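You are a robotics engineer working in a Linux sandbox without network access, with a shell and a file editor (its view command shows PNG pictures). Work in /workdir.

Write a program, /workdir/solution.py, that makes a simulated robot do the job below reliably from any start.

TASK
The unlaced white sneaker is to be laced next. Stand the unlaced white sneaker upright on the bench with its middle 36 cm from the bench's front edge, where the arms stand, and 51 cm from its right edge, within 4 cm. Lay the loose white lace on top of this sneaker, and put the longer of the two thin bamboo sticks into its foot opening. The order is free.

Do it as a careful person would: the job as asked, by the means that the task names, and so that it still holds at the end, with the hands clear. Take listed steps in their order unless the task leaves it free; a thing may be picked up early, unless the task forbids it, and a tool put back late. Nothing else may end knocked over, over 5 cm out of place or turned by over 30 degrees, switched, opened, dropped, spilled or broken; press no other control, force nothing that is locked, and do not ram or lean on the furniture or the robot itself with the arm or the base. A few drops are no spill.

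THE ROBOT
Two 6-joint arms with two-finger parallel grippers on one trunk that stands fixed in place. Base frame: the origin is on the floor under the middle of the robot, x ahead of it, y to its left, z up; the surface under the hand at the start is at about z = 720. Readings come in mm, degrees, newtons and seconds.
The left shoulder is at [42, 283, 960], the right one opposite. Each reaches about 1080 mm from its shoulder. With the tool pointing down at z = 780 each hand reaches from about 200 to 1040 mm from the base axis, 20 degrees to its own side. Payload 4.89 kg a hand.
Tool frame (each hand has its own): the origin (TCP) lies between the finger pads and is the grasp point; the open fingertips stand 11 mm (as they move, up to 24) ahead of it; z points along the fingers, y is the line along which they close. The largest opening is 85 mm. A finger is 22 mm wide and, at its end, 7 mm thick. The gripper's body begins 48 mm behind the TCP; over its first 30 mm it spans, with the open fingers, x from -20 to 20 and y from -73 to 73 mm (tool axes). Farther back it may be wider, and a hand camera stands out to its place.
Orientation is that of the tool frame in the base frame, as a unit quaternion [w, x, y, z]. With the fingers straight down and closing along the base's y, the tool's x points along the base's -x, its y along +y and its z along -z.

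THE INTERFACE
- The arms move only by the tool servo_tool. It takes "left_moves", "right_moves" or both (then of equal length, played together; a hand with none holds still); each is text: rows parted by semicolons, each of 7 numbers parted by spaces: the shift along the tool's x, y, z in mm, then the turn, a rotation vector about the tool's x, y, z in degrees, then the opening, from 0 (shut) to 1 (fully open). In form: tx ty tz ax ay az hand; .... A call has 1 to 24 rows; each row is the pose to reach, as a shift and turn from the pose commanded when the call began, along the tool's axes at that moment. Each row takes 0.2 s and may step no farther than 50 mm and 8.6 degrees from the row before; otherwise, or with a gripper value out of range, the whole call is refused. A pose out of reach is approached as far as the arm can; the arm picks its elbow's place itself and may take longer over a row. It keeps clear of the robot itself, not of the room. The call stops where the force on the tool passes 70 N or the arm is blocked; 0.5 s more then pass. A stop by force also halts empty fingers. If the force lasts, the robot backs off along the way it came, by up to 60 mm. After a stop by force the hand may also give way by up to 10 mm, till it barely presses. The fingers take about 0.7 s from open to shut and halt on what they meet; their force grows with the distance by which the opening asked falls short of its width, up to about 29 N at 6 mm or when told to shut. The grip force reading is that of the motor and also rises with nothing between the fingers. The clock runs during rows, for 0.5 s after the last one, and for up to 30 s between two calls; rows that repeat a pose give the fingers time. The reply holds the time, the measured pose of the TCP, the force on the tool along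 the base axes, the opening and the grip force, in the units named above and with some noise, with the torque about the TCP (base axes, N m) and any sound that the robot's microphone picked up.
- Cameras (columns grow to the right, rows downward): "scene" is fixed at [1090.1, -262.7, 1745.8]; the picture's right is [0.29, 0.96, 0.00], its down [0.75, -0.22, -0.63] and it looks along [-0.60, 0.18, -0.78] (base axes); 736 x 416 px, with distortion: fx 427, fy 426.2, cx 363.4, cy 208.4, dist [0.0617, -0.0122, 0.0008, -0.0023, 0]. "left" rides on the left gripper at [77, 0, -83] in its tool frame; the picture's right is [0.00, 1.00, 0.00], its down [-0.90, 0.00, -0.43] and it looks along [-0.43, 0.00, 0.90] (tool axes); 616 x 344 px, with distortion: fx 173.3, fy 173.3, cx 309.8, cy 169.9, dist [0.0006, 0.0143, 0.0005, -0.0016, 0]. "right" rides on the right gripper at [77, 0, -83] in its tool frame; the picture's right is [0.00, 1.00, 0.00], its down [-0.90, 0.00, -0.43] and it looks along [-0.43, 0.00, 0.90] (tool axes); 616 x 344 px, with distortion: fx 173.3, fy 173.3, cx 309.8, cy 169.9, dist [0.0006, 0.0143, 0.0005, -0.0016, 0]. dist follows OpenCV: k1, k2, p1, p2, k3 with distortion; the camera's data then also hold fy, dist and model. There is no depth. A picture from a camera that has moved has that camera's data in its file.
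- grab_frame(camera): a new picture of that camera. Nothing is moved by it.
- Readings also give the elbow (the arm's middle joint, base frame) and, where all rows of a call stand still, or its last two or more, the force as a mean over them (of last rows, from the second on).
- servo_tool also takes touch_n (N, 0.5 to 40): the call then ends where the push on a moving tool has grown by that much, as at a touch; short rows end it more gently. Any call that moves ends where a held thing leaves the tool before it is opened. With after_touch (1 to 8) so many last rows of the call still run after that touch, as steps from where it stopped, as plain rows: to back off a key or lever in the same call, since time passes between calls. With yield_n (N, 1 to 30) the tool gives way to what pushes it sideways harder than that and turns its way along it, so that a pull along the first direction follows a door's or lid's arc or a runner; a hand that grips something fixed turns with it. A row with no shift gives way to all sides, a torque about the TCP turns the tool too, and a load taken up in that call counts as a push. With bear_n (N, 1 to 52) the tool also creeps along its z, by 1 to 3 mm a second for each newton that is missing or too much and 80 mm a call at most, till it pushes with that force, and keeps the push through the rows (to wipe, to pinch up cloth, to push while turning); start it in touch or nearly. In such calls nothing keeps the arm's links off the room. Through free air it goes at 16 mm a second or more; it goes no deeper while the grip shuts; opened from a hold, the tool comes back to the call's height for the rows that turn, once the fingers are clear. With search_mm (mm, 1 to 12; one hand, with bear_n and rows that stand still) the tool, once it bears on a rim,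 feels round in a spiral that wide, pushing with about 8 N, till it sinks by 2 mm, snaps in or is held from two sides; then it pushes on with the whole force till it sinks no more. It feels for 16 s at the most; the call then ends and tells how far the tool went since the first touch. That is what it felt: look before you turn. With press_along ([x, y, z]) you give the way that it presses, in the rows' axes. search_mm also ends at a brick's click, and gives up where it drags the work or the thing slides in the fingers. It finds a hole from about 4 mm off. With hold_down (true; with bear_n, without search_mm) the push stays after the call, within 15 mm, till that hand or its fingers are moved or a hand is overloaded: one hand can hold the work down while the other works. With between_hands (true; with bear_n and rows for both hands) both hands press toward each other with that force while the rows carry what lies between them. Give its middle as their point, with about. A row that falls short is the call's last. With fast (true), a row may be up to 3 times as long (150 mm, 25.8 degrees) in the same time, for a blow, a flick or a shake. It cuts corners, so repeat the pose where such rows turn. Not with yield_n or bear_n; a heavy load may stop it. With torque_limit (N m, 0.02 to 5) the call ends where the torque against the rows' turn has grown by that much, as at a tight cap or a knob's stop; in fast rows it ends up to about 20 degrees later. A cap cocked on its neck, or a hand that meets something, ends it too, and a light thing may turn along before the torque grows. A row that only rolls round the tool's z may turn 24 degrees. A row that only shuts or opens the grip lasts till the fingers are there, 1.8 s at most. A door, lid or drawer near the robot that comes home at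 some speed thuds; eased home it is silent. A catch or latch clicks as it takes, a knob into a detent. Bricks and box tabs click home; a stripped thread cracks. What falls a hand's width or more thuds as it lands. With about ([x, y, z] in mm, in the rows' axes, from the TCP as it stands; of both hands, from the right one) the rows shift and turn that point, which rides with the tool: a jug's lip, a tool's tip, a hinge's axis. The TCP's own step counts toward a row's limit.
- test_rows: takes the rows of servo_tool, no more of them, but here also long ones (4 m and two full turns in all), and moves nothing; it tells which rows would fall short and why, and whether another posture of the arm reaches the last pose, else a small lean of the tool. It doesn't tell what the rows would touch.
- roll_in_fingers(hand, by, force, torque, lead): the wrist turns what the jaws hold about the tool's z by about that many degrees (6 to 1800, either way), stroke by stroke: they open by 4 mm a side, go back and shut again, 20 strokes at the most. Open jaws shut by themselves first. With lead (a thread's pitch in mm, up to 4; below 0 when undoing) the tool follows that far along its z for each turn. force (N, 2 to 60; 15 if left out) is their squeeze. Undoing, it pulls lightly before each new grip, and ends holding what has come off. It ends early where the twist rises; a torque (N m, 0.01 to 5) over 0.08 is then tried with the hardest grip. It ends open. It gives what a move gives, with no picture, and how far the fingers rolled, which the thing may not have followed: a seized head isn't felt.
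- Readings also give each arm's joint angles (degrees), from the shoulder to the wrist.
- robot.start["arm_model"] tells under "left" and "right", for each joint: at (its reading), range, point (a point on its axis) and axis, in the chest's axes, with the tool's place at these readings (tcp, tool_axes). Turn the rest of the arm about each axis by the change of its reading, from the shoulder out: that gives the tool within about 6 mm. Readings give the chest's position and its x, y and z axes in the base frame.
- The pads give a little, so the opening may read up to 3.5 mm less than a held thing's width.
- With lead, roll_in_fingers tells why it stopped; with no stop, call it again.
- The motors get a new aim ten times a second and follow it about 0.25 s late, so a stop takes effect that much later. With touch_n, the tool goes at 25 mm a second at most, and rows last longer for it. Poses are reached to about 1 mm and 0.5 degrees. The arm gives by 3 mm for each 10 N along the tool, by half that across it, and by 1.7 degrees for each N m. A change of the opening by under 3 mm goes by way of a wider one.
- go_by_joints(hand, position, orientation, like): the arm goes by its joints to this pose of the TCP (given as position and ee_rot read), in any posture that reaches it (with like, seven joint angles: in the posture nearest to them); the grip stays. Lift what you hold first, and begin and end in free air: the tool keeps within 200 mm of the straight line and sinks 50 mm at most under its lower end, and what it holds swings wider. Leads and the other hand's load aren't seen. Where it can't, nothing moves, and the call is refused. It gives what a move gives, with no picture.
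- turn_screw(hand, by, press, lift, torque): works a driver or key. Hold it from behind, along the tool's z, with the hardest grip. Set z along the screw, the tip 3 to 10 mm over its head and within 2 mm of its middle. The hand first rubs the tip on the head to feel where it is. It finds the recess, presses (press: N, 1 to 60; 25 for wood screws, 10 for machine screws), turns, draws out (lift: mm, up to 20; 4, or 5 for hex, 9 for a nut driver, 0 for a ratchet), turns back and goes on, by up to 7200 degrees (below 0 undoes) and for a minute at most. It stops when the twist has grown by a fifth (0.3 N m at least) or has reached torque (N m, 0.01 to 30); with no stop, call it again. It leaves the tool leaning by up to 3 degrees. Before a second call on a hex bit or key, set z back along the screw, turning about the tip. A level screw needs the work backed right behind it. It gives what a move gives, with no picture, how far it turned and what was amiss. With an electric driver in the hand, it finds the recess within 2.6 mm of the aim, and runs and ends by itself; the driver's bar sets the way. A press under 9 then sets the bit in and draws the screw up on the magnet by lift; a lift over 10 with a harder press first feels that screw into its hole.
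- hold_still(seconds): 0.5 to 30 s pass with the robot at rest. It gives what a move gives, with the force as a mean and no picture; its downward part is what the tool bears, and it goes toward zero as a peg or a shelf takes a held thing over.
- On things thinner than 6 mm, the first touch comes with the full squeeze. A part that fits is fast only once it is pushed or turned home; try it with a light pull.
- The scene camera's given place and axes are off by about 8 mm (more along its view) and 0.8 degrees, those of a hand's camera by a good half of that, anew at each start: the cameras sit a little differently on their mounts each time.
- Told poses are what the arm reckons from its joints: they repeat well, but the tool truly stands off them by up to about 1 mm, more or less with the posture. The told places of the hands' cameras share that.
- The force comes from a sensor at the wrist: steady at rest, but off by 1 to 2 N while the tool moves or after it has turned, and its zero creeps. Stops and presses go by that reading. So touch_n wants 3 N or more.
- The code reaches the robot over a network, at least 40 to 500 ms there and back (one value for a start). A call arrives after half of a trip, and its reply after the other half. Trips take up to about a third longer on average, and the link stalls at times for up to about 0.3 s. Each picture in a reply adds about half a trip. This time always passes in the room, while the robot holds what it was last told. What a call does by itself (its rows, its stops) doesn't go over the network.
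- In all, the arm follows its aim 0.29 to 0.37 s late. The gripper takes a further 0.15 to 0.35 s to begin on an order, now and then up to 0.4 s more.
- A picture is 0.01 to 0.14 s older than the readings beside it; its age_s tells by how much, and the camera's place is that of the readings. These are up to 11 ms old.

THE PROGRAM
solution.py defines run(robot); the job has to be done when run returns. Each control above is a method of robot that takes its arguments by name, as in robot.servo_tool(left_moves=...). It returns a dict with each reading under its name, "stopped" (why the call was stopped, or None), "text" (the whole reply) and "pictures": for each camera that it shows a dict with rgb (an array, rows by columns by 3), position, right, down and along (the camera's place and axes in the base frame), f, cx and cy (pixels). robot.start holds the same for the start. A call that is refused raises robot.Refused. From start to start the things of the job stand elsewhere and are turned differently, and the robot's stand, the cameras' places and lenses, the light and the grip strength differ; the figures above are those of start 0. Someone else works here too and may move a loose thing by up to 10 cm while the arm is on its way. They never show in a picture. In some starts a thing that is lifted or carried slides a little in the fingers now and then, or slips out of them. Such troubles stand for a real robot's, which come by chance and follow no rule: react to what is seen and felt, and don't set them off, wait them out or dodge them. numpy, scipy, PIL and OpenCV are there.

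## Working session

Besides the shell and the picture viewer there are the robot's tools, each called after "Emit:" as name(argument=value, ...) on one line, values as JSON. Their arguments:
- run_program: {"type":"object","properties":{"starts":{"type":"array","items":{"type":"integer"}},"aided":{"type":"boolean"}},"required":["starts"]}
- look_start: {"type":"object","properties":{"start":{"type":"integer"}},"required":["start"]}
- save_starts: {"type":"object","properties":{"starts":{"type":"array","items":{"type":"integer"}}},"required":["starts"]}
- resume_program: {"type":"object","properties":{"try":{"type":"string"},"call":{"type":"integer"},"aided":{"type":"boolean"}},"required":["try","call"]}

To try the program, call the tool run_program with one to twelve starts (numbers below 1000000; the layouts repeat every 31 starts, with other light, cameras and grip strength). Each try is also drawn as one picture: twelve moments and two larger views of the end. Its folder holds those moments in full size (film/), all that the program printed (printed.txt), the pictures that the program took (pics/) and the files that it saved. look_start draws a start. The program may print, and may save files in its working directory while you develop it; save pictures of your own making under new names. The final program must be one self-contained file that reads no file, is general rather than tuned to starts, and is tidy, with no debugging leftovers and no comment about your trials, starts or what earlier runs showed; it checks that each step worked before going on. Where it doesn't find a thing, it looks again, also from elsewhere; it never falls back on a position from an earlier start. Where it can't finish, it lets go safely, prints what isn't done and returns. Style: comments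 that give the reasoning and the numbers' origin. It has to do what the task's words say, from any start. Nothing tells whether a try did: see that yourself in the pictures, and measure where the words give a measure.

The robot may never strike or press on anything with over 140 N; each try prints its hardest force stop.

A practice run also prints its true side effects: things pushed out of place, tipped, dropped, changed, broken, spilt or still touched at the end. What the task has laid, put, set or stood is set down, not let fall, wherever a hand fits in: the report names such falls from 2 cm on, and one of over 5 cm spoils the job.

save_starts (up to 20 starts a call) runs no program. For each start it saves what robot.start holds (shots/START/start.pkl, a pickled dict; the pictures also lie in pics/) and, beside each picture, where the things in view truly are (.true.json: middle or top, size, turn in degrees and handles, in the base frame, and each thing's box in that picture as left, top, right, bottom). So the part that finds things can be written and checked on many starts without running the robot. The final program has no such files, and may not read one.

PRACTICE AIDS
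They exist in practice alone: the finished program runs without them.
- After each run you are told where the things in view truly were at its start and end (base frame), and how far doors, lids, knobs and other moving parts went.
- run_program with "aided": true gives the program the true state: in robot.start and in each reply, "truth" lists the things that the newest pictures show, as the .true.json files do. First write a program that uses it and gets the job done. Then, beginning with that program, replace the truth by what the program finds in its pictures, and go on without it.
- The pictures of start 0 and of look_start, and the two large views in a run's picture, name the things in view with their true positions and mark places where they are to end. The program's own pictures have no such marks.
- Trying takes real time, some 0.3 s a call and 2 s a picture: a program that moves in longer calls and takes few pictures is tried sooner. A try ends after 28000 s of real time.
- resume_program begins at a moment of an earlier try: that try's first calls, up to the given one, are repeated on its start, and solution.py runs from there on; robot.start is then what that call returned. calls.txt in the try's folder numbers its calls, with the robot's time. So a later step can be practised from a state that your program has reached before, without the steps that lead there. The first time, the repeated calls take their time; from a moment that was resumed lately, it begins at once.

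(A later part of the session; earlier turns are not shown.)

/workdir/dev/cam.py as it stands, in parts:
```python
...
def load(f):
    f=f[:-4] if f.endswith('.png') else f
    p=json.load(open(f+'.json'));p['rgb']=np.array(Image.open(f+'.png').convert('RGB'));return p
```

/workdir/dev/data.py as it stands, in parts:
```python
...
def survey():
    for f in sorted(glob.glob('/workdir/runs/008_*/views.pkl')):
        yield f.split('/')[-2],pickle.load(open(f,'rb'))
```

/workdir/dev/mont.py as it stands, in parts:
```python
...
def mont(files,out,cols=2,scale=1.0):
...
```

View /tmp/a.png

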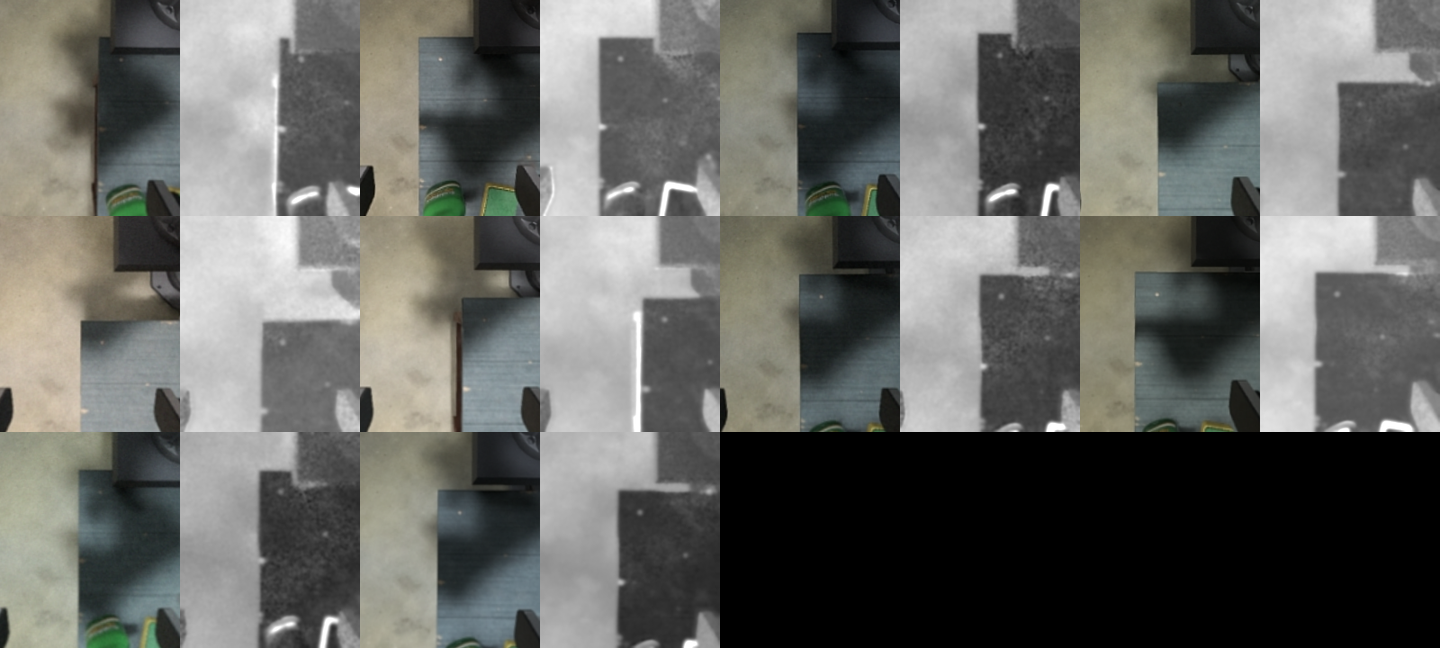

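```bash
cd /workdir && ls && ls dev src runs && cat src/a_head.py src/b_see.py
```

```text
dev
pics
runs
shots
solution.py
src
start0
dev:
base.py
c4.pkl
cam.py
data.py
hull.npy
hull.py
mont.py
pr.sh
tri.py

runs:
002_start4
003_start4
004_start4
005_start0
006_start4
007_start11
007_start7
008_start32
008_start34
008_start36
008_start39
008_start41
008_start43
008_start44
008_start48
008_start50
008_start64

src:
a_head.py
b_see.py
"""Stands the unlaced white sneaker at its place on the bench, leans the longer bamboo
stick into its foot opening and lays the white lace on top of it.

Everything is found with the hand cameras. The left hand moves the sneaker and the stick,
the right hand finds the bench's edges and lays the lace. Things may be moved by someone
else or slip, so each is looked at again just before it is touched, and a loop does
whichever part of the job the pictures show as not done.

Lengths are in mm, angles in degrees, forces in newtons. Sizes of the sneaker, the lace,
the sticks and the gripper are measures of those things; no place on the bench is assumed.
"""
from typing import NamedTuple

import cv2
import numpy as np
from scipy import ndimage
from scipy.optimize import least_squares
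from scipy.spatial import cKDTree
from scipy.spatial.transform import Rotation

# From the task.
BENCH_Z = 720.0
FROM_FRONT, FROM_RIGHT = 360.0, 510.0

# The sneaker (275 x 107 x 107) in its own frame: the origin is on the bench under its
# middle, x runs to the toe, z up. Its ten yellow lace loops are its clearest marks.
LOOPS = np.array([(x, side * y, z) for side in (-1, 1) for x, y, z in (
    (-17.0, 31.0, 90.8), (1.8, 28.5, 86.0), (20.7, 28.0, 78.8), (40.3, 28.4, 70.4),
    (57.2, 27.6, 64.5))])
FOOT_OPENING = np.array([(x, y, 84.0) for x in (-95, -75, -55) for y in (-9, 9)])
TOE_CAP = np.array([(x, y, 52.0) for x in (75, 92, 108) for y in (-14, 14)])
TONGUE = np.array([(x, y, 86.0 - 0.35 * x) for x in (0, 20, 40) for y in (-10, 10)])

# The long stick measures 170, the short one 115: a length over their mean tells the long one.
STICK_LENGTH, SHORT_STICK_LENGTH = 170.0, 115.0

UP = np.array([0.0, 0.0, 1.0])


class Unfinished(Exception):
    """A part of the job can't be done."""


def about_z(angle):
    return Rotation.from_euler("z", angle, degrees=True).as_matrix()


def heading(angle):
    """The level unit vector at this angle from the base's x."""
    return about_z(angle)[:, 0]


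def angle_of(vector):
    return float(np.degrees(np.arctan2(vector[1], vector[0])))


def wrap(angle):
    return (angle + 180.0) % 360.0 - 180.0


class Place(NamedTuple):
    """A level frame on the bench top."""
    x: float
    y: float
    yaw: float = 0.0

    @property
    def origin(self):
        return np.array([self.x, self.y, BENCH_Z])

    def to_base(self, points):
        return np.asarray(points, float) @ about_z(self.yaw).T + self.origin

    def to_own(self, points):
        return (np.asarray(points, float) - self.origin) @ about_z(self.yaw)

    def distance(self, other):
        return float(np.hypot(self.x - other.x, self.y - other.y))

    def grid(self, x_range, y_range, step, z=0.0):
        """Points in the base frame; rows run along this frame's x, columns along its y."""
        x, y = np.meshgrid(np.arange(*x_range, step), np.arange(*y_range, step), indexing="ij")
        return self.to_base(np.stack([x, y, np.full(x.shape, z)], axis=-1))


# ---------------------------------------------------------------------------- seeing

class Picture:
    """A hand camera's picture with its geometry.

    mount corrects the camera's told pose: a shift and a rotation vector in its own axes.
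    """

    def __init__(self, data, mount=np.zeros(6)):
        self.data, self.mount = data, mount
        # Logarithms make shadows an offset that cancels in differences; the 10 grey levels
        # added keep the grain of nearly black pixels from counting.
        rgb = cv2.GaussianBlur(np.asarray(data["rgb"], np.float32), (0, 0), 0.6)
        red, green, blue = np.moveaxis(np.log(rgb + 10.0), -1, 0)
        self.red = np.ascontiguousarray(red)
        self.light = (red + green + blue) / 3
        self.warmth = red - blue
        self.yellow = np.minimum(red, green) - blue
        # The gripper fills a wedge that widens downward from just under the picture's middle.
        rows, columns = np.indices(red.shape)
        below = rows - data["cy"] - 12
        self.free = ((below < 0) | (abs(columns - data["cx"]) > 90 + 1.8 * below)).astype(np.float32)

    def pose(self, mount=None):
        mount = self.mount if mount is None else mount
        axes = np.stack([self.data[name] for name in ("right", "down", "along")], axis=1)
        turn = Rotation.from_rotvec(mount[3:], degrees=True).as_matrix()
        return np.asarray(self.data["position"]) + axes @ mount[:3], axes @ turn

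    def project(self, points, mount=None):
        """Pixels (column, row) of points in the base frame, by OpenCV's lens model."""
        position, axes = self.pose(mount)
        seen = (points - position) @ axes
        x, y = (np.clip(seen[..., i] / np.maximum(seen[..., 2], 1e-3), -3, 3) for i in (0, 1))
        k1, k2, p1, p2, k3 = self.data.get("dist", np.zeros(5))
        r = x * x + y * y
        radial = 1 + r * (k1 + r * (k2 + r * k3))
        u = x * radial + 2 * p1 * x * y + p2 * (r + 2 * x * x)
        v = y * radial + p1 * (r + 2 * y * y) + 2 * p2 * x * y
        return np.stack([self.data["f"] * u + self.data["cx"],
                         self.data.get("fy", self.data["f"]) * v + self.data["cy"]], axis=-1)

    def sample(self, layer, points, border=cv2.BORDER_REPLICATE):
        """The layer's values at a grid of points."""
        pixels = self.project(points).astype(np.float32)
        return cv2.remap(layer, pixels, None, cv2.INTER_LINEAR, borderMode=border)

    def shows(self, points):
        return self.sample(self.free, points, cv2.BORDER_CONSTANT) > 0.99


def disc(size):
    return cv2.getStructuringElement(cv2.MORPH_ELLIPSE, (size, size))


def find_bench_corner(picture):
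    """The bench's front right corner, with x along its right edge, or None.

    The grey-blue top is much cooler in colour than the floor, in light and in shadow.
    """
    under = picture.pose()[0]
    best = None
    for yaw in np.arange(-15.0, 15.1, 0.5):
        grid = Place(under[0], under[1], yaw).grid((-240, 240), (-260, 260), 2.0)
        warmth, shown = picture.sample(picture.warmth, grid), picture.shows(grid)
        strip = ndimage.uniform_filter(warmth, (3, 3))
        # Clipped, so that the edge's length counts and not a few strongly coloured things.
        drop = np.clip(strip[:, :-4] - strip[:, 4:], -0.3, 0.3) * (shown[:, :-4] & shown[:, 4:])
        strength = drop.mean(axis=0)
        if best is None or strength.max() > best[0]:
            best = strength.max(), yaw, int(strength.argmax()) + 2, grid, warmth, shown
    strength, yaw, edge, grid, warmth, shown = best
    if strength < 0.05 or not 10 < edge < grid.shape[1] - 10:
        return None
    # The robot's plate may overhang the front edge, so only a strip 4 to 16 mm inside the
    # right edge is followed forward. The corner is where it first turns cool for good.
    inside = np.median(warmth[:, edge + 2:edge + 9], axis=1)
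    contrast = np.median(warmth[:, edge - 9:edge - 2], axis=1) - inside
    rows = np.flatnonzero(shown[:, edge])
    is_bench = contrast[rows] > 0.5 * min(np.percentile(contrast[rows], 75), 0.4)
    start = int(np.argmax(np.cumsum(np.where(is_bench, -1, 1))))
    if not 8 < start < len(rows) - 40:
        return None
    row = max(range(rows[start] - 3, rows[start] + 25),
              key=lambda r: inside[r - 5:r].mean() - inside[r + 1:r + 6].mean())
    return Place(*grid[row, edge, :2], yaw)


def loop_marks(picture):
    """How much each pixel looks like a lace loop (0 to 1): a small spot of pure yellow."""
    around = np.maximum(cv2.morphologyEx(picture.yellow, cv2.MORPH_OPEN, disc(25)),
                        np.median(picture.yellow[picture.free > 0]) + 0.12)
    return np.clip((picture.yellow - around - 0.08) / 0.25, 0, 1).astype(np.float32)


def sneaker_candidates(picture, area, reach, turn=180.0):
    """Places within reach and turn of area where a white sneaker seems to stand, best first.

    Scored are yellow at the loops, none on the tongue between them, and a toe cap much
    redder than the blue foot opening, which also tells the heel from the toe.
    """
    step, pad = 3.0, 40
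    size = int(2 * reach / step)
    span = (-reach - pad * step, reach + pad * step)
    marks = loop_marks(picture)

    def views(layer, points, **border):
        heights = {z: picture.sample(layer, area.grid(span, span, step, z), **border)
                   for z in set(points[:, 2])}
        return [(point, cv2.GaussianBlur(heights[point[2]], (0, 0), 1.0)) for point in points]

    def values(parts, yaw):
        shifts = [np.rint(about_z(yaw)[:2] @ point / step).astype(int) + pad for point, _ in parts]
        return np.array([view[i:i + size, j:j + size] for (i, j), (_, view) in zip(shifts, parts)])

    loops, tongue = (views(marks, part, border=cv2.BORDER_CONSTANT) for part in (LOOPS, TONGUE))
    toe, opening = views(picture.red, TOE_CAP), views(picture.red, FOOT_OPENING)
    yaws = np.arange(-turn, turn, 4.0)
    scores = np.array([
        (np.sqrt(values(loops, yaw)).mean(0) - np.sqrt(values(tongue, yaw)).mean(0))
        * np.clip(values(toe, yaw).mean(0) - values(opening, yaw).mean(0), 0, 0.7) / 0.7
        for yaw in yaws])
    grid = area.grid(span, span, step)[pad:pad + size, pad:pad + size]
    best, found = scores.max(axis=0), []
    while best.max() > 0.2 and len(found) < 3:
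        i, j = np.unravel_index(best.argmax(), best.shape)
        found.append(Place(*grid[i, j, :2], wrap(area.yaw + yaws[scores[:, i, j].argmax()])))
        best[np.linalg.norm(grid - grid[i, j], axis=-1) < 90] = 0
    return found


def match_loops(picture, sneaker):
    """The loops that are seen within 6 mm of where this place puts them, and their pixels."""
    marks = loop_marks(picture)
    labels, count = ndimage.label(marks > 0.3)
    if count == 0:
        return LOOPS[:0], np.zeros((0, 2))
    spots = np.array(ndimage.center_of_mass(marks, labels, range(1, count + 1)))[:, ::-1]
    points = sneaker.to_base(LOOPS)
    position, axes = picture.pose()
    off, nearest = cKDTree(spots).query(picture.project(points))
    near = off * ((points - position) @ axes[:, 2]) / picture.data["f"] < 6.0
    return LOOPS[near], spots[nearest[near]]


def fit_sneaker(picture, sneaker, least=5):
    """The place refined to the loops' pixels, or None where too few fit an upright sneaker."""
    for _ in range(3):
        loops, pixels = match_loops(picture, sneaker)
        if len(loops) < least:
            return None
        sneaker = Place(*least_squares(
            lambda v: (picture.project(Place(*v).to_base(loops)) - pixels).ravel(),
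            sneaker, loss="soft_l1").x)
    return sneaker


def fit_mount(pictures, sneaker):
    """The correction of the camera's pose that makes views from different sides agree.

    Returns it with the misfit in pixels. The told pose is off by about 4 mm and 0.5 degrees,
    which holds the parts that the views can't tell apart.
    """
    matches = [match_loops(picture, seen) for picture, seen in pictures]

    def misfit(v):
        return np.concatenate(
            [(picture.project(Place(*v[:3]).to_base(loops), v[3:]) - pixels).ravel()
             for (picture, _), (loops, pixels) in zip(pictures, matches)]
            + [v[3:6] / 3.0, v[6:] / 0.3])

    fit = least_squares(misfit, np.r_[sneaker, np.zeros(6)], loss="soft_l1")
    return fit.x[3:], float(np.sqrt(np.mean(fit.fun ** 2)))
```

```bash
cd /workdir && cat runs/007_start7/solution.py; cat dev/data.py; cat /tmp/t.py; cat dev/cam.py; cat dev/mont.py; cat dev/pr.sh
```

```text
import numpy as np, cv2, pickle
from scipy.spatial.transform import Rotation as Rot
DOWN=np.diag([-1.,1.,-1.])
def rz(a): return Rot.from_euler('z',a,degrees=True).as_matrix()
def ry(a): return Rot.from_euler('y',a,degrees=True).as_matrix()
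def rx(a): return Rot.from_euler('x',a,degrees=True).as_matrix()
def tool(yaw,pitch=0,roll=0): return rz(yaw)@DOWN@ry(pitch)@rx(roll)
class Arm:
    def __init__(s,robot,side):
        s.r=robot;s.side=side;s.take(robot.start);s.opening=1.0 if s.width>80 else 0.
    def take(s,rep):
        s.rep=rep;s.p=np.array(rep[s.side+'_position'],float)
        w,x,y,z=rep[s.side+'_ee_rot'];s.R=Rot.from_quat([x,y,z,w]).as_matrix()
        s.width=rep[s.side+'_gripper_width'];s.F=np.array(rep[s.side+'_ft_force']);s.T=np.array(rep[s.side+'_wrist_torque'])
        return rep
    def say(s,t=''):
        print(t,s.side,'t',s.rep['clock'],s.p,'w',s.width,'g',s.rep[s.side+'_grasp_force'],'F',s.F,'T',s.T,'stop',s.rep['stopped'],'q',s.rep[s.side+'_joint angles'])
    def go(s,p=None,R=None,opening=None,step=45,turn=8,hold=0,**kw):
        p=s.p if p is None else np.array(p,float);R=s.R if R is None else R
        if opening is not None:s.opening=opening
        while True:
            d=s.R.T@(p-s.p);rv=Rot.from_matrix(s.R.T@R).as_rotvec(degrees=True)
            n=max(1,int(np.ceil(max(np.linalg.norm(d)/step,np.linalg.norm(rv)/turn))))
            fr=[min(1,(i+1)/n) for i in range(min(24,n+hold))]
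            rows=';'.join(' '.join('%.3f'%v for v in [*(d*f),*(rv*f),s.opening]) for f in fr)
            rep=s.take(s.r.servo_tool(**{s.side+'_moves':rows},**kw))
            if rep['stopped'] or fr[-1]>=1: return rep
    def still(s,t=0.6): return s.take(s.r.hold_still(seconds=t))
    def pic(s,cam=None):
        cam=cam or s.side
        rep=s.r.grab_frame(camera=cam);s.last=rep
        return rep['pictures'][cam]
    def view(s,target,dist,yaw,pitch):
        R=tool(yaw,pitch);al=R@np.array([-0.15,0,0.99]);c=np.array(target)-al*dist
        s.go(c-R@np.array([77,0,-83.]),R,hold=2)
        return s.pic()
def truth(rep,name):
    tr=rep['truth']
    if isinstance(tr,dict): tr=tr['things']
    for t in tr:
        if t['name']==name:return t
def run(robot):
    L=Arm(robot,'left');R=Arm(robot,'right')
    K={}
    def note(rep):
        for t in rep['truth']:K[t['name']]=t
    def look(a,cam=None):
        a.pic(cam);note(a.last)
    note(robot.start)
    G=np.array(K['workbench']['top'])+[0,-100,0]
    Z=np.array([0,0,1.])
    def W(*a):
        t=K['unlaced white sneaker'];return np.array([*t['centre'][:2],720])+rz(t['yaw'])@np.array(a)
    yaw=lambda:K['unlaced white sneaker']['yaw']
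    R.go([330,-620,1050],tool(0),hold=2);look(R)
    R.go([380,-480,1100],tool(0),hold=2);look(R)
    L.go([360,120,1080],tool(0),hold=2);look(L)
    g=np.array([-45,-1,64])
    def sneaker():
      for att in range(4):
        if np.linalg.norm(W(0,0,0)-G)<15:return
        for k in range(2):
            L.go(W(*g)+(130,70)[k]*Z,tool(yaw()-180),opening=1,hold=2);look(L)
        L.go(W(*g)+40*Z);
        L.go(W(*g),step=5,touch_n=6)
        L.go(opening=0,hold=3);L.say('shoe')
        L.go(L.p+35*Z,step=8,hold=4);L.say('shoe up')
        if L.width>50:
            L.go(G+rz(90)@g+35*Z,tool(-90),step=20,hold=3);L.say('shoe there')
        if L.width>50:
            L.go(G+rz(90)@g-10*Z,step=3,touch_n=6);L.say('shoe down')
        L.go(opening=1,hold=2)
        L.go(L.p+120*Z,step=20);look(L)
    sneaker()
    for att in range(4):
        for z in (880,790):
            st=K['bamboo lacing stick']
            C=np.array(st['centre']);d=rz(st['yaw'])@[1,0,0]
            p=C-d*55
            L.go([*p[:2],z],tool(st['yaw']),opening=.25);look(L)
        L.go([*p[:2],755]);L.go([*p[:2],720],step=1.5,touch_n=4)
        L.go(opening=0,hold=4);L.say('shut')
        L.go(L.p+Z*150,step=15,hold=2);L.say('lift');look(L);print(K['bamboo lacing stick'])
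        if L.width<2:continue
        R.go(W(-330,130,230),tool(50,-25))
        th=50;Rt=tool(yaw(),th);u=-Rt[:,0]
        tip=np.array([-140,0,22])
        L.go(W(-90,0,130)-Rt@tip,Rt,step=25,hold=2);L.say('over');look(R);print(K['bamboo lacing stick'])
        if L.width<2:continue
        L.go(W(-85,0,80)-Rt@tip,step=5,touch_n=3);L.say()
        L.go(W(-48,0,34)-Rt@tip,step=4,touch_n=3);L.say();look(R);print(K['bamboo lacing stick'])
        L.go(W(-34,0,15)-Rt@tip,step=2,touch_n=3);L.say();look(L);look(R);print(K['bamboo lacing stick'])
        L.go(opening=.3,hold=2);look(R);print(K['bamboo lacing stick'])
        L.go(L.p-Rt[:,2]*50,step=10);L.go(L.p+Z*60)
        break
    L.go([500,150,950],tool(0),opening=1);L.go(W(200,130,180),tool(-45,-45));look(L);print(K['bamboo lacing stick']);print(K['unlaced white sneaker'])
    for att in range(3):
        for k in range(2):
            La=np.array(K['white lace']['centre'])
            R.go([La[0]+8,La[1],(880,800)[k]],tool(-20),opening=1,hold=2);look(R)
        R.go([La[0]+8,La[1],745]);
        R.go([La[0]+8,La[1],738],opening=.85,hold=2);
        R.go([La[0]+8,La[1],742],opening=.6,hold=2);R.say()
        R.go([La[0]+8,La[1],745],opening=0,hold=5);R.say()
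        R.go(R.p+Z*170,step=10,hold=2);R.say('lace up')
        if R.width<2:continue
        R.go(W(25,0,200),tool(-90),step=25,hold=2);R.say();look(R);look(L)
        R.go(W(25,0,130),step=10)
        R.go(W(25,0,90),step=2,touch_n=3);R.say();look(R);look(L);print(K['white lace'])
        R.go(R.p+Z*3,opening=.3,hold=2);R.go(opening=.6,hold=1);R.go(opening=1,hold=1);look(R)
        R.go(R.p+Z*100,step=10,hold=2);look(R);look(L);print(K['white lace'])
        break
    R.go([400,-480,1100],tool(0));R.still(10);look(L);look(L,'scene');print(K['white lace'])
import pickle,glob
def survey():
    for f in sorted(glob.glob('/workdir/runs/008_*/views.pkl')):
        yield f.split('/')[-2],pickle.load(open(f,'rb'))
import sys,time;sys.path.insert(0,'dev')
exec(open('src/a_head.py').read()+open('src/b_see.py').read())
from mont import mont;from data import *
np.set_printoptions(precision=1,suppress=True)
V=[];M=[]
for n,D in survey():
    out=[n[4:]];pp=[]
    for tag,side,p,K in D:
        if tag=='test':continue
        P=Picture(p)
        t=K['unlaced white sneaker'];S=np.array([*t['centre'][:2],t['yaw']])
        if tag=='corner':
            c=find_bench_corner(P);w=K['workbench']['top']
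            out.append(c and (c.to_base([360,510,0])-[w[0],w[1]-100,720-c.yaw]))
        if tag=='over':
            t0=time.time();C=sneaker_candidates(P,Place(450,100),450);out.append(('over',len(C),np.array(C[0])-S,round(time.time()-t0,1)))
            M.append(np.hstack([p['rgb'],np.repeat((loop_marks(P)*255).astype(np.uint8)[...,None],3,2)])[:260])
        if tag=='shoe':
            C=sneaker_candidates(P,Place(*(S+[40,40,10])),130,40);f=fit_sneaker(P,C[0]);out.append((len(match_loops(P,f)[0]),np.array(f)-S));pp.append((P,f))
            V.append(P.sample(p['rgb'],f.grid((-40,100),(-50,50),.7,75)))
        if tag=='stick':
            t=K['white sneaker'];f=Place(*t['centre'][:2],t['yaw']);V.append(P.sample(p['rgb'],f.grid((-40,100),(-50,50),.7,75)))
    m,e=fit_mount(pp,pp[0][1]);print(*out);print('      ',m,round(e,2),[np.array(fit_sneaker(Picture(P.data,m),f))-S for P,f in pp])
mont(V,'/tmp/a.png',12,.9);mont(M[:5],'/tmp/b.png',1,.9)
import numpy as np, cv2
from scipy.spatial.transform import Rotation as Rot
def KD(p): return np.array([[p['f'],0,p['cx']],[0,p.get('fy',p['f']),p['cy']],[0,0,1.]]),np.array(p.get('dist',[0]*5),float)
def pose(p,c=None):
    R=np.stack([p['right'],p['down'],p['along']],1).astype(float);t=np.array(p['position'],float)
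    if c is not None: t=t+R@c[:3];R=R@Rot.from_rotvec(c[3:6],degrees=True).as_matrix()
    return R,t
def proj(p,X,c=None):
    R,t=pose(p,c);K,D=KD(p);Y=(np.asarray(X,float)-t)@R
    z=np.maximum(Y[...,2],1e-3);x=Y[...,0]/z;y=Y[...,1]/z;r=np.minimum(x*x+y*y,9);k=1+D[0]*r+D[1]*r*r
    return np.stack([K[0,0]*(x*k+2*D[2]*x*y+D[3]*(r+2*x*x))+K[0,2],K[1,1]*(y*k+D[2]*(r+2*y*y)+2*D[3]*x*y)+K[1,2]],-1)
def rays(p,uv,c=None):
    R,t=pose(p,c);K,D=KD(p)
    n=cv2.undistortPointsIter(np.asarray(uv,float).reshape(-1,1,2),K,D,None,None,(3,50,1e-9)).reshape(-1,2)
    d=np.c_[n,np.ones(len(n))]@R.T
    return t,d/np.linalg.norm(d,axis=1)[:,None]
def onz(p,uv,z,c=None):
    t,d=rays(p,uv,c);return t+d*((z-t[2])/d[:,2])[:,None]
def rz(a): return Rot.from_euler('z',a,degrees=True).as_matrix()
import json
from PIL import Image
def load(f):
    f=f[:-4] if f.endswith('.png') else f
    p=json.load(open(f+'.json'));p['rgb']=np.array(Image.open(f+'.png').convert('RGB'));return p
import sys,glob,numpy as np
from PIL import Image,ImageDraw
def mont(files,out,cols=2,scale=1.0):
    ims=[(Image.open(f).convert('RGB') if isinstance(f,str) else Image.fromarray(f)) for f in files]
    w=int(max(i.width for i in ims)*scale);h=int(max(i.height for i in ims)*scale)
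    rows=(len(ims)+cols-1)//cols
    M=Image.new('RGB',(w*cols,h*rows))
    for k,i in enumerate(ims):
        i=i.resize((int(i.width*scale),int(i.height*scale)),Image.LANCZOS)
        if isinstance(files[k],str): ImageDraw.Draw(i).text((3,3),'/'.join(files[k].split('/')[-3::2]),fill=(255,255,0))
        M.paste(i,((k%cols)*w,(k//cols)*h))
    M.save(out)
if __name__=='__main__':
    mont(sys.argv[4:],sys.argv[1],int(sys.argv[2]),float(sys.argv[3]))
sed -e 's/stop stopped in row/STOP/; s/hand): the force.*got//; s/ q \[.*//; s/.name.: .bamboo lacing stick., //; s/.size.: [^]]*], //; s/; the commanded.*//' $1/printed.txt | cut -c1-${2:-190}
```

```bash
cd /workdir && python3 - <<'E'
import sys;sys.path.insert(0,'dev')
from data import *;from mont import mont
for n,D in survey():
    if n.endswith('41'):
        for tag,side,p,K in D: print(tag,side,p['position'],p['along'])
        mont([p['rgb'] for _,_,p,_ in D],'/tmp/a.png',3,.9)
E
```

```text
corner right [ 257.2 -619.5 1160.5] [ 1.816e-01  1.000e-04 -9.833e-01]
over left [ 282.3  119.7 1182.6] [ 0.4314 -0.0017 -0.9022]
shoe left [ 305.3   76.6 1012.3] [ 0.2131  0.3695 -0.9045]
shoe left [ 305.3  129.6 1012.4] [ 0.2197 -0.3663 -0.9042]
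stick left [652.5 153.3 983.4] [ 0.219  -0.3734 -0.9014]Traceback (most recent call last):
  File "<stdin>", line 5, in <module>
KeyError: 'position'
```

View /tmp/a.png

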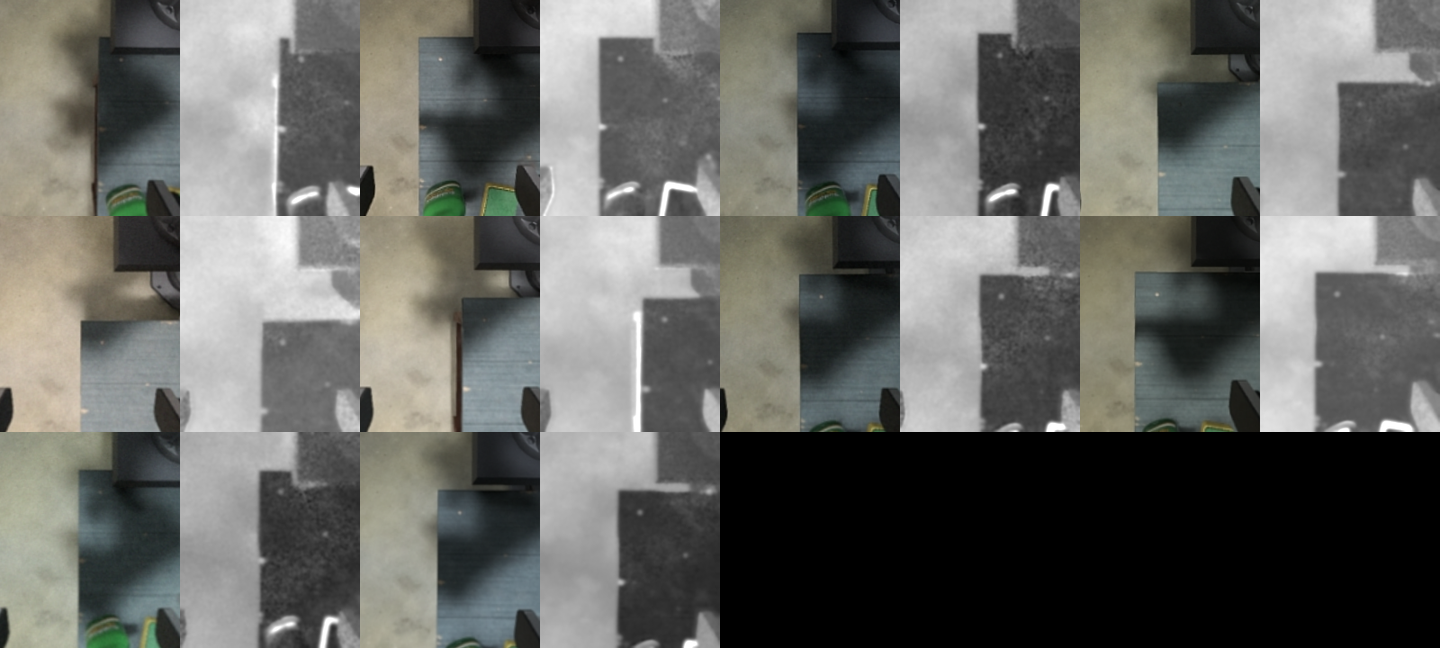

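View /workdir/start0/pics/000_scene.png

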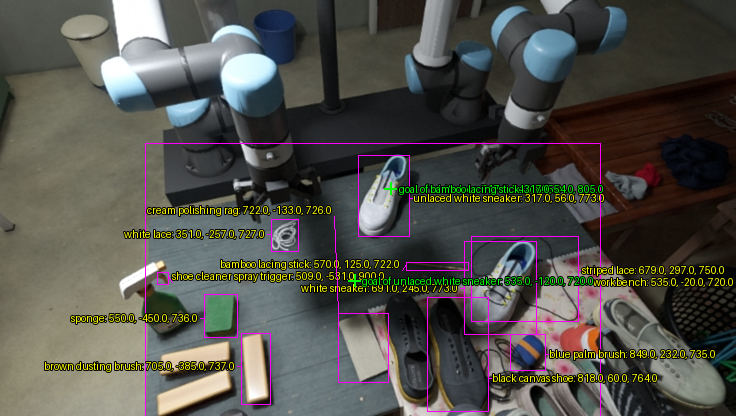

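```bash
cd /workdir && python3 - <<'E'
import sys;sys.path.insert(0,'dev')
from data import *;from mont import mont
for n,D in survey():
    if n.endswith('41'):
        mont([p['rgb'] for t,_,p,_ in D if t!='test'],'/tmp/a.png',3,.9)
E
```

```text
(no output)
```

View /tmp/a.png

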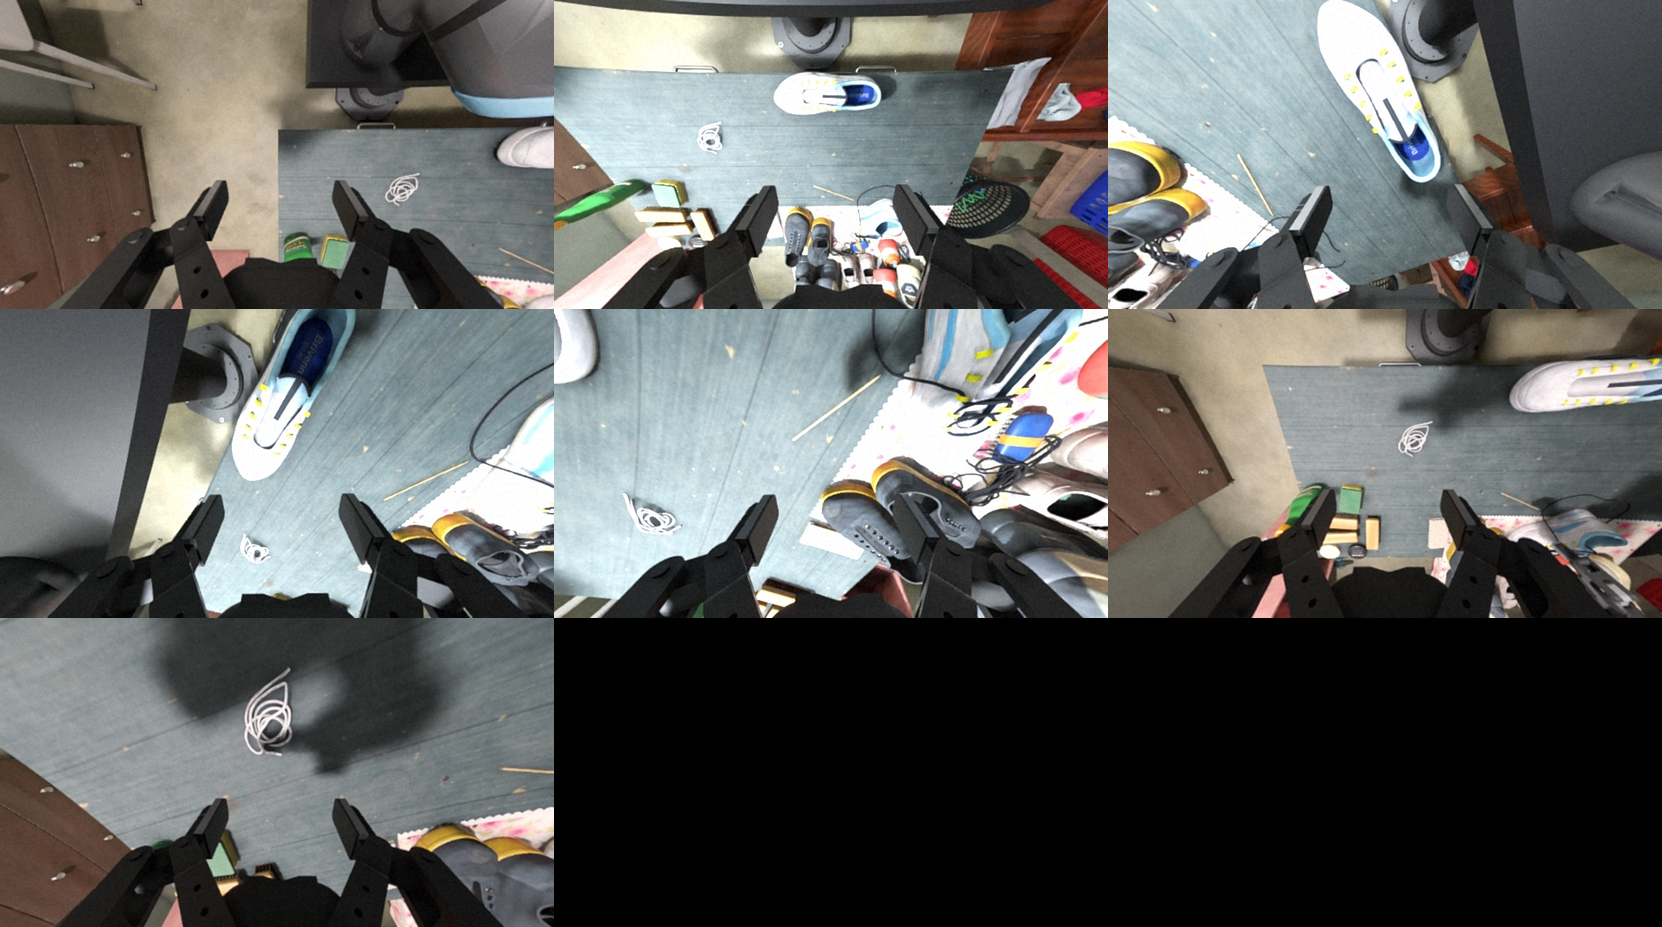

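```bash
cd /workdir && python3 - <<'E'
import sys;sys.path.insert(0,'dev')
import numpy as np
h=np.load('dev/hull.npy');print(h.shape,h.dtype)
print(open('dev/hull.py').read()[:1500])
E
ls runs/007_start7/pics runs/006_start4/pics | tr '\n' ' ' | sed 's/[0-9a-z_]*.json//g'; cd /workdir; python3 /tmp/t.py >/dev/null 2>&1; python3 dev/mont.py /tmp/c.png 3 .9 $(ls runs/007_start7/pics/*.png | tail -14 | head -12) $(ls runs/006_start4/pics/*.png | tail -4 | head -3)
```

```text
(150, 70, 63) bool
import pickle,sys;sys.path.insert(0,'dev')
from cam import *
from mont import mont
from PIL import Image
import scipy.ndimage as ni
P=pickle.load(open('runs/002_start4/views.pkl','rb'))[4:]
c,E=pickle.load(open('dev/c4.pkl','rb'))
S=np.array([458,27,720.]);RS=rz(93)
xs,ys,zs=np.arange(-150,150,2.),np.arange(-70,70,2.),np.arange(0,125,2.)
g=np.stack(np.meshgrid(xs,ys,zs,indexing='ij'),-1)
out=np.zeros(g.shape[:3]);col=np.zeros(g.shape[:3]);seen=np.zeros(g.shape[:3]);V=[]
for p in P:
    im=p['rgb']
    def fill(lo,hi):
        b=np.array([[x,y,z] for x in(lo[0],hi[0]) for y in (lo[1],hi[1]) for z in (lo[2],hi[2])])
        m=np.zeros(im.shape[:2],np.uint8);cv2.fillConvexPoly(m,cv2.convexHull(proj(p,b@RS.T+S,c).astype(np.int32)),1);return m>0
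    m=np.zeros(im.shape[:2],np.uint8)
    m[fill((-145,-60,0),(145,60,112))]=2
    m[fill((-130,-40,0),(120,40,50))]=3;m[fill((-125,-30,0),(0,30,95))]=3
    m[fill((-115,-25,5),(105,25,45))]=1;m[fill((-110,-22,5),(0,22,85))]=1
    cv2.grabCut(im,m,None,np.zeros((1,65)),np.zeros((1,65)),4,cv2.GC_INIT_WITH_MASK)
    f=ni.binary_fill_holes((m&1)>0)
    v=im.copy();v[f^ni.binary_erosion(f)]=(255,0,0);V.append(v)
    uv=proj(p,g@RS.T+S,c);u=np.round(uv).astype(int);ok=(u[...,0]>=0)&(u[...,0]<616)&(u[...,1]>=0)&(u[...,1]<344)
    u[~ok]=0
    out+=ok&~f[u[...,1],u[...,0]]
    a=im.astype(float);cy=((a[...,2]-a[...,0])>22)&(a[...,1]>150)&(a[...,1]-a[...,0]>20)
    col+=ok&cy[u[...,1],u[...,0]];seen+=ok
mont(V[:12],'/tmp/a.png',3,0.85)
H=out<=1
np
runs/006_start4/pics:  000_left.png  000_right.png  000_scene.png  004_left.png  006_left.png  018_left.png  021_left.png  023_left.png  030_left.png  034_left.png  035_right.png  039_left.png  040_right.png  042_left.png  043_right.png  046_left.png  047_right.png  053_left.png  056_right.png  058_right.png  067_right.png  068_left.png  072_right.png  074_left.png  078_right.png  081_right.png  082_left.png  086_left.png  087_scene.png  runs/007_start7/pics:  000_left.png  000_right.png  000_scene.png  002_right.png  005_right.png  007_left.png  010_left.png  012_left.png  024_left.png  026_left.png  029_left.png  035_left.png  039_right.png  043_right.png  046_left.png  047_right.png  049_right.png  056_left.png  058_right.png  060_right.png  070_right.png  071_left.png  075_right.png  076_left.png  080_right.png  083_right.png  084_left.png  088_left.png  089_scene.png 
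```

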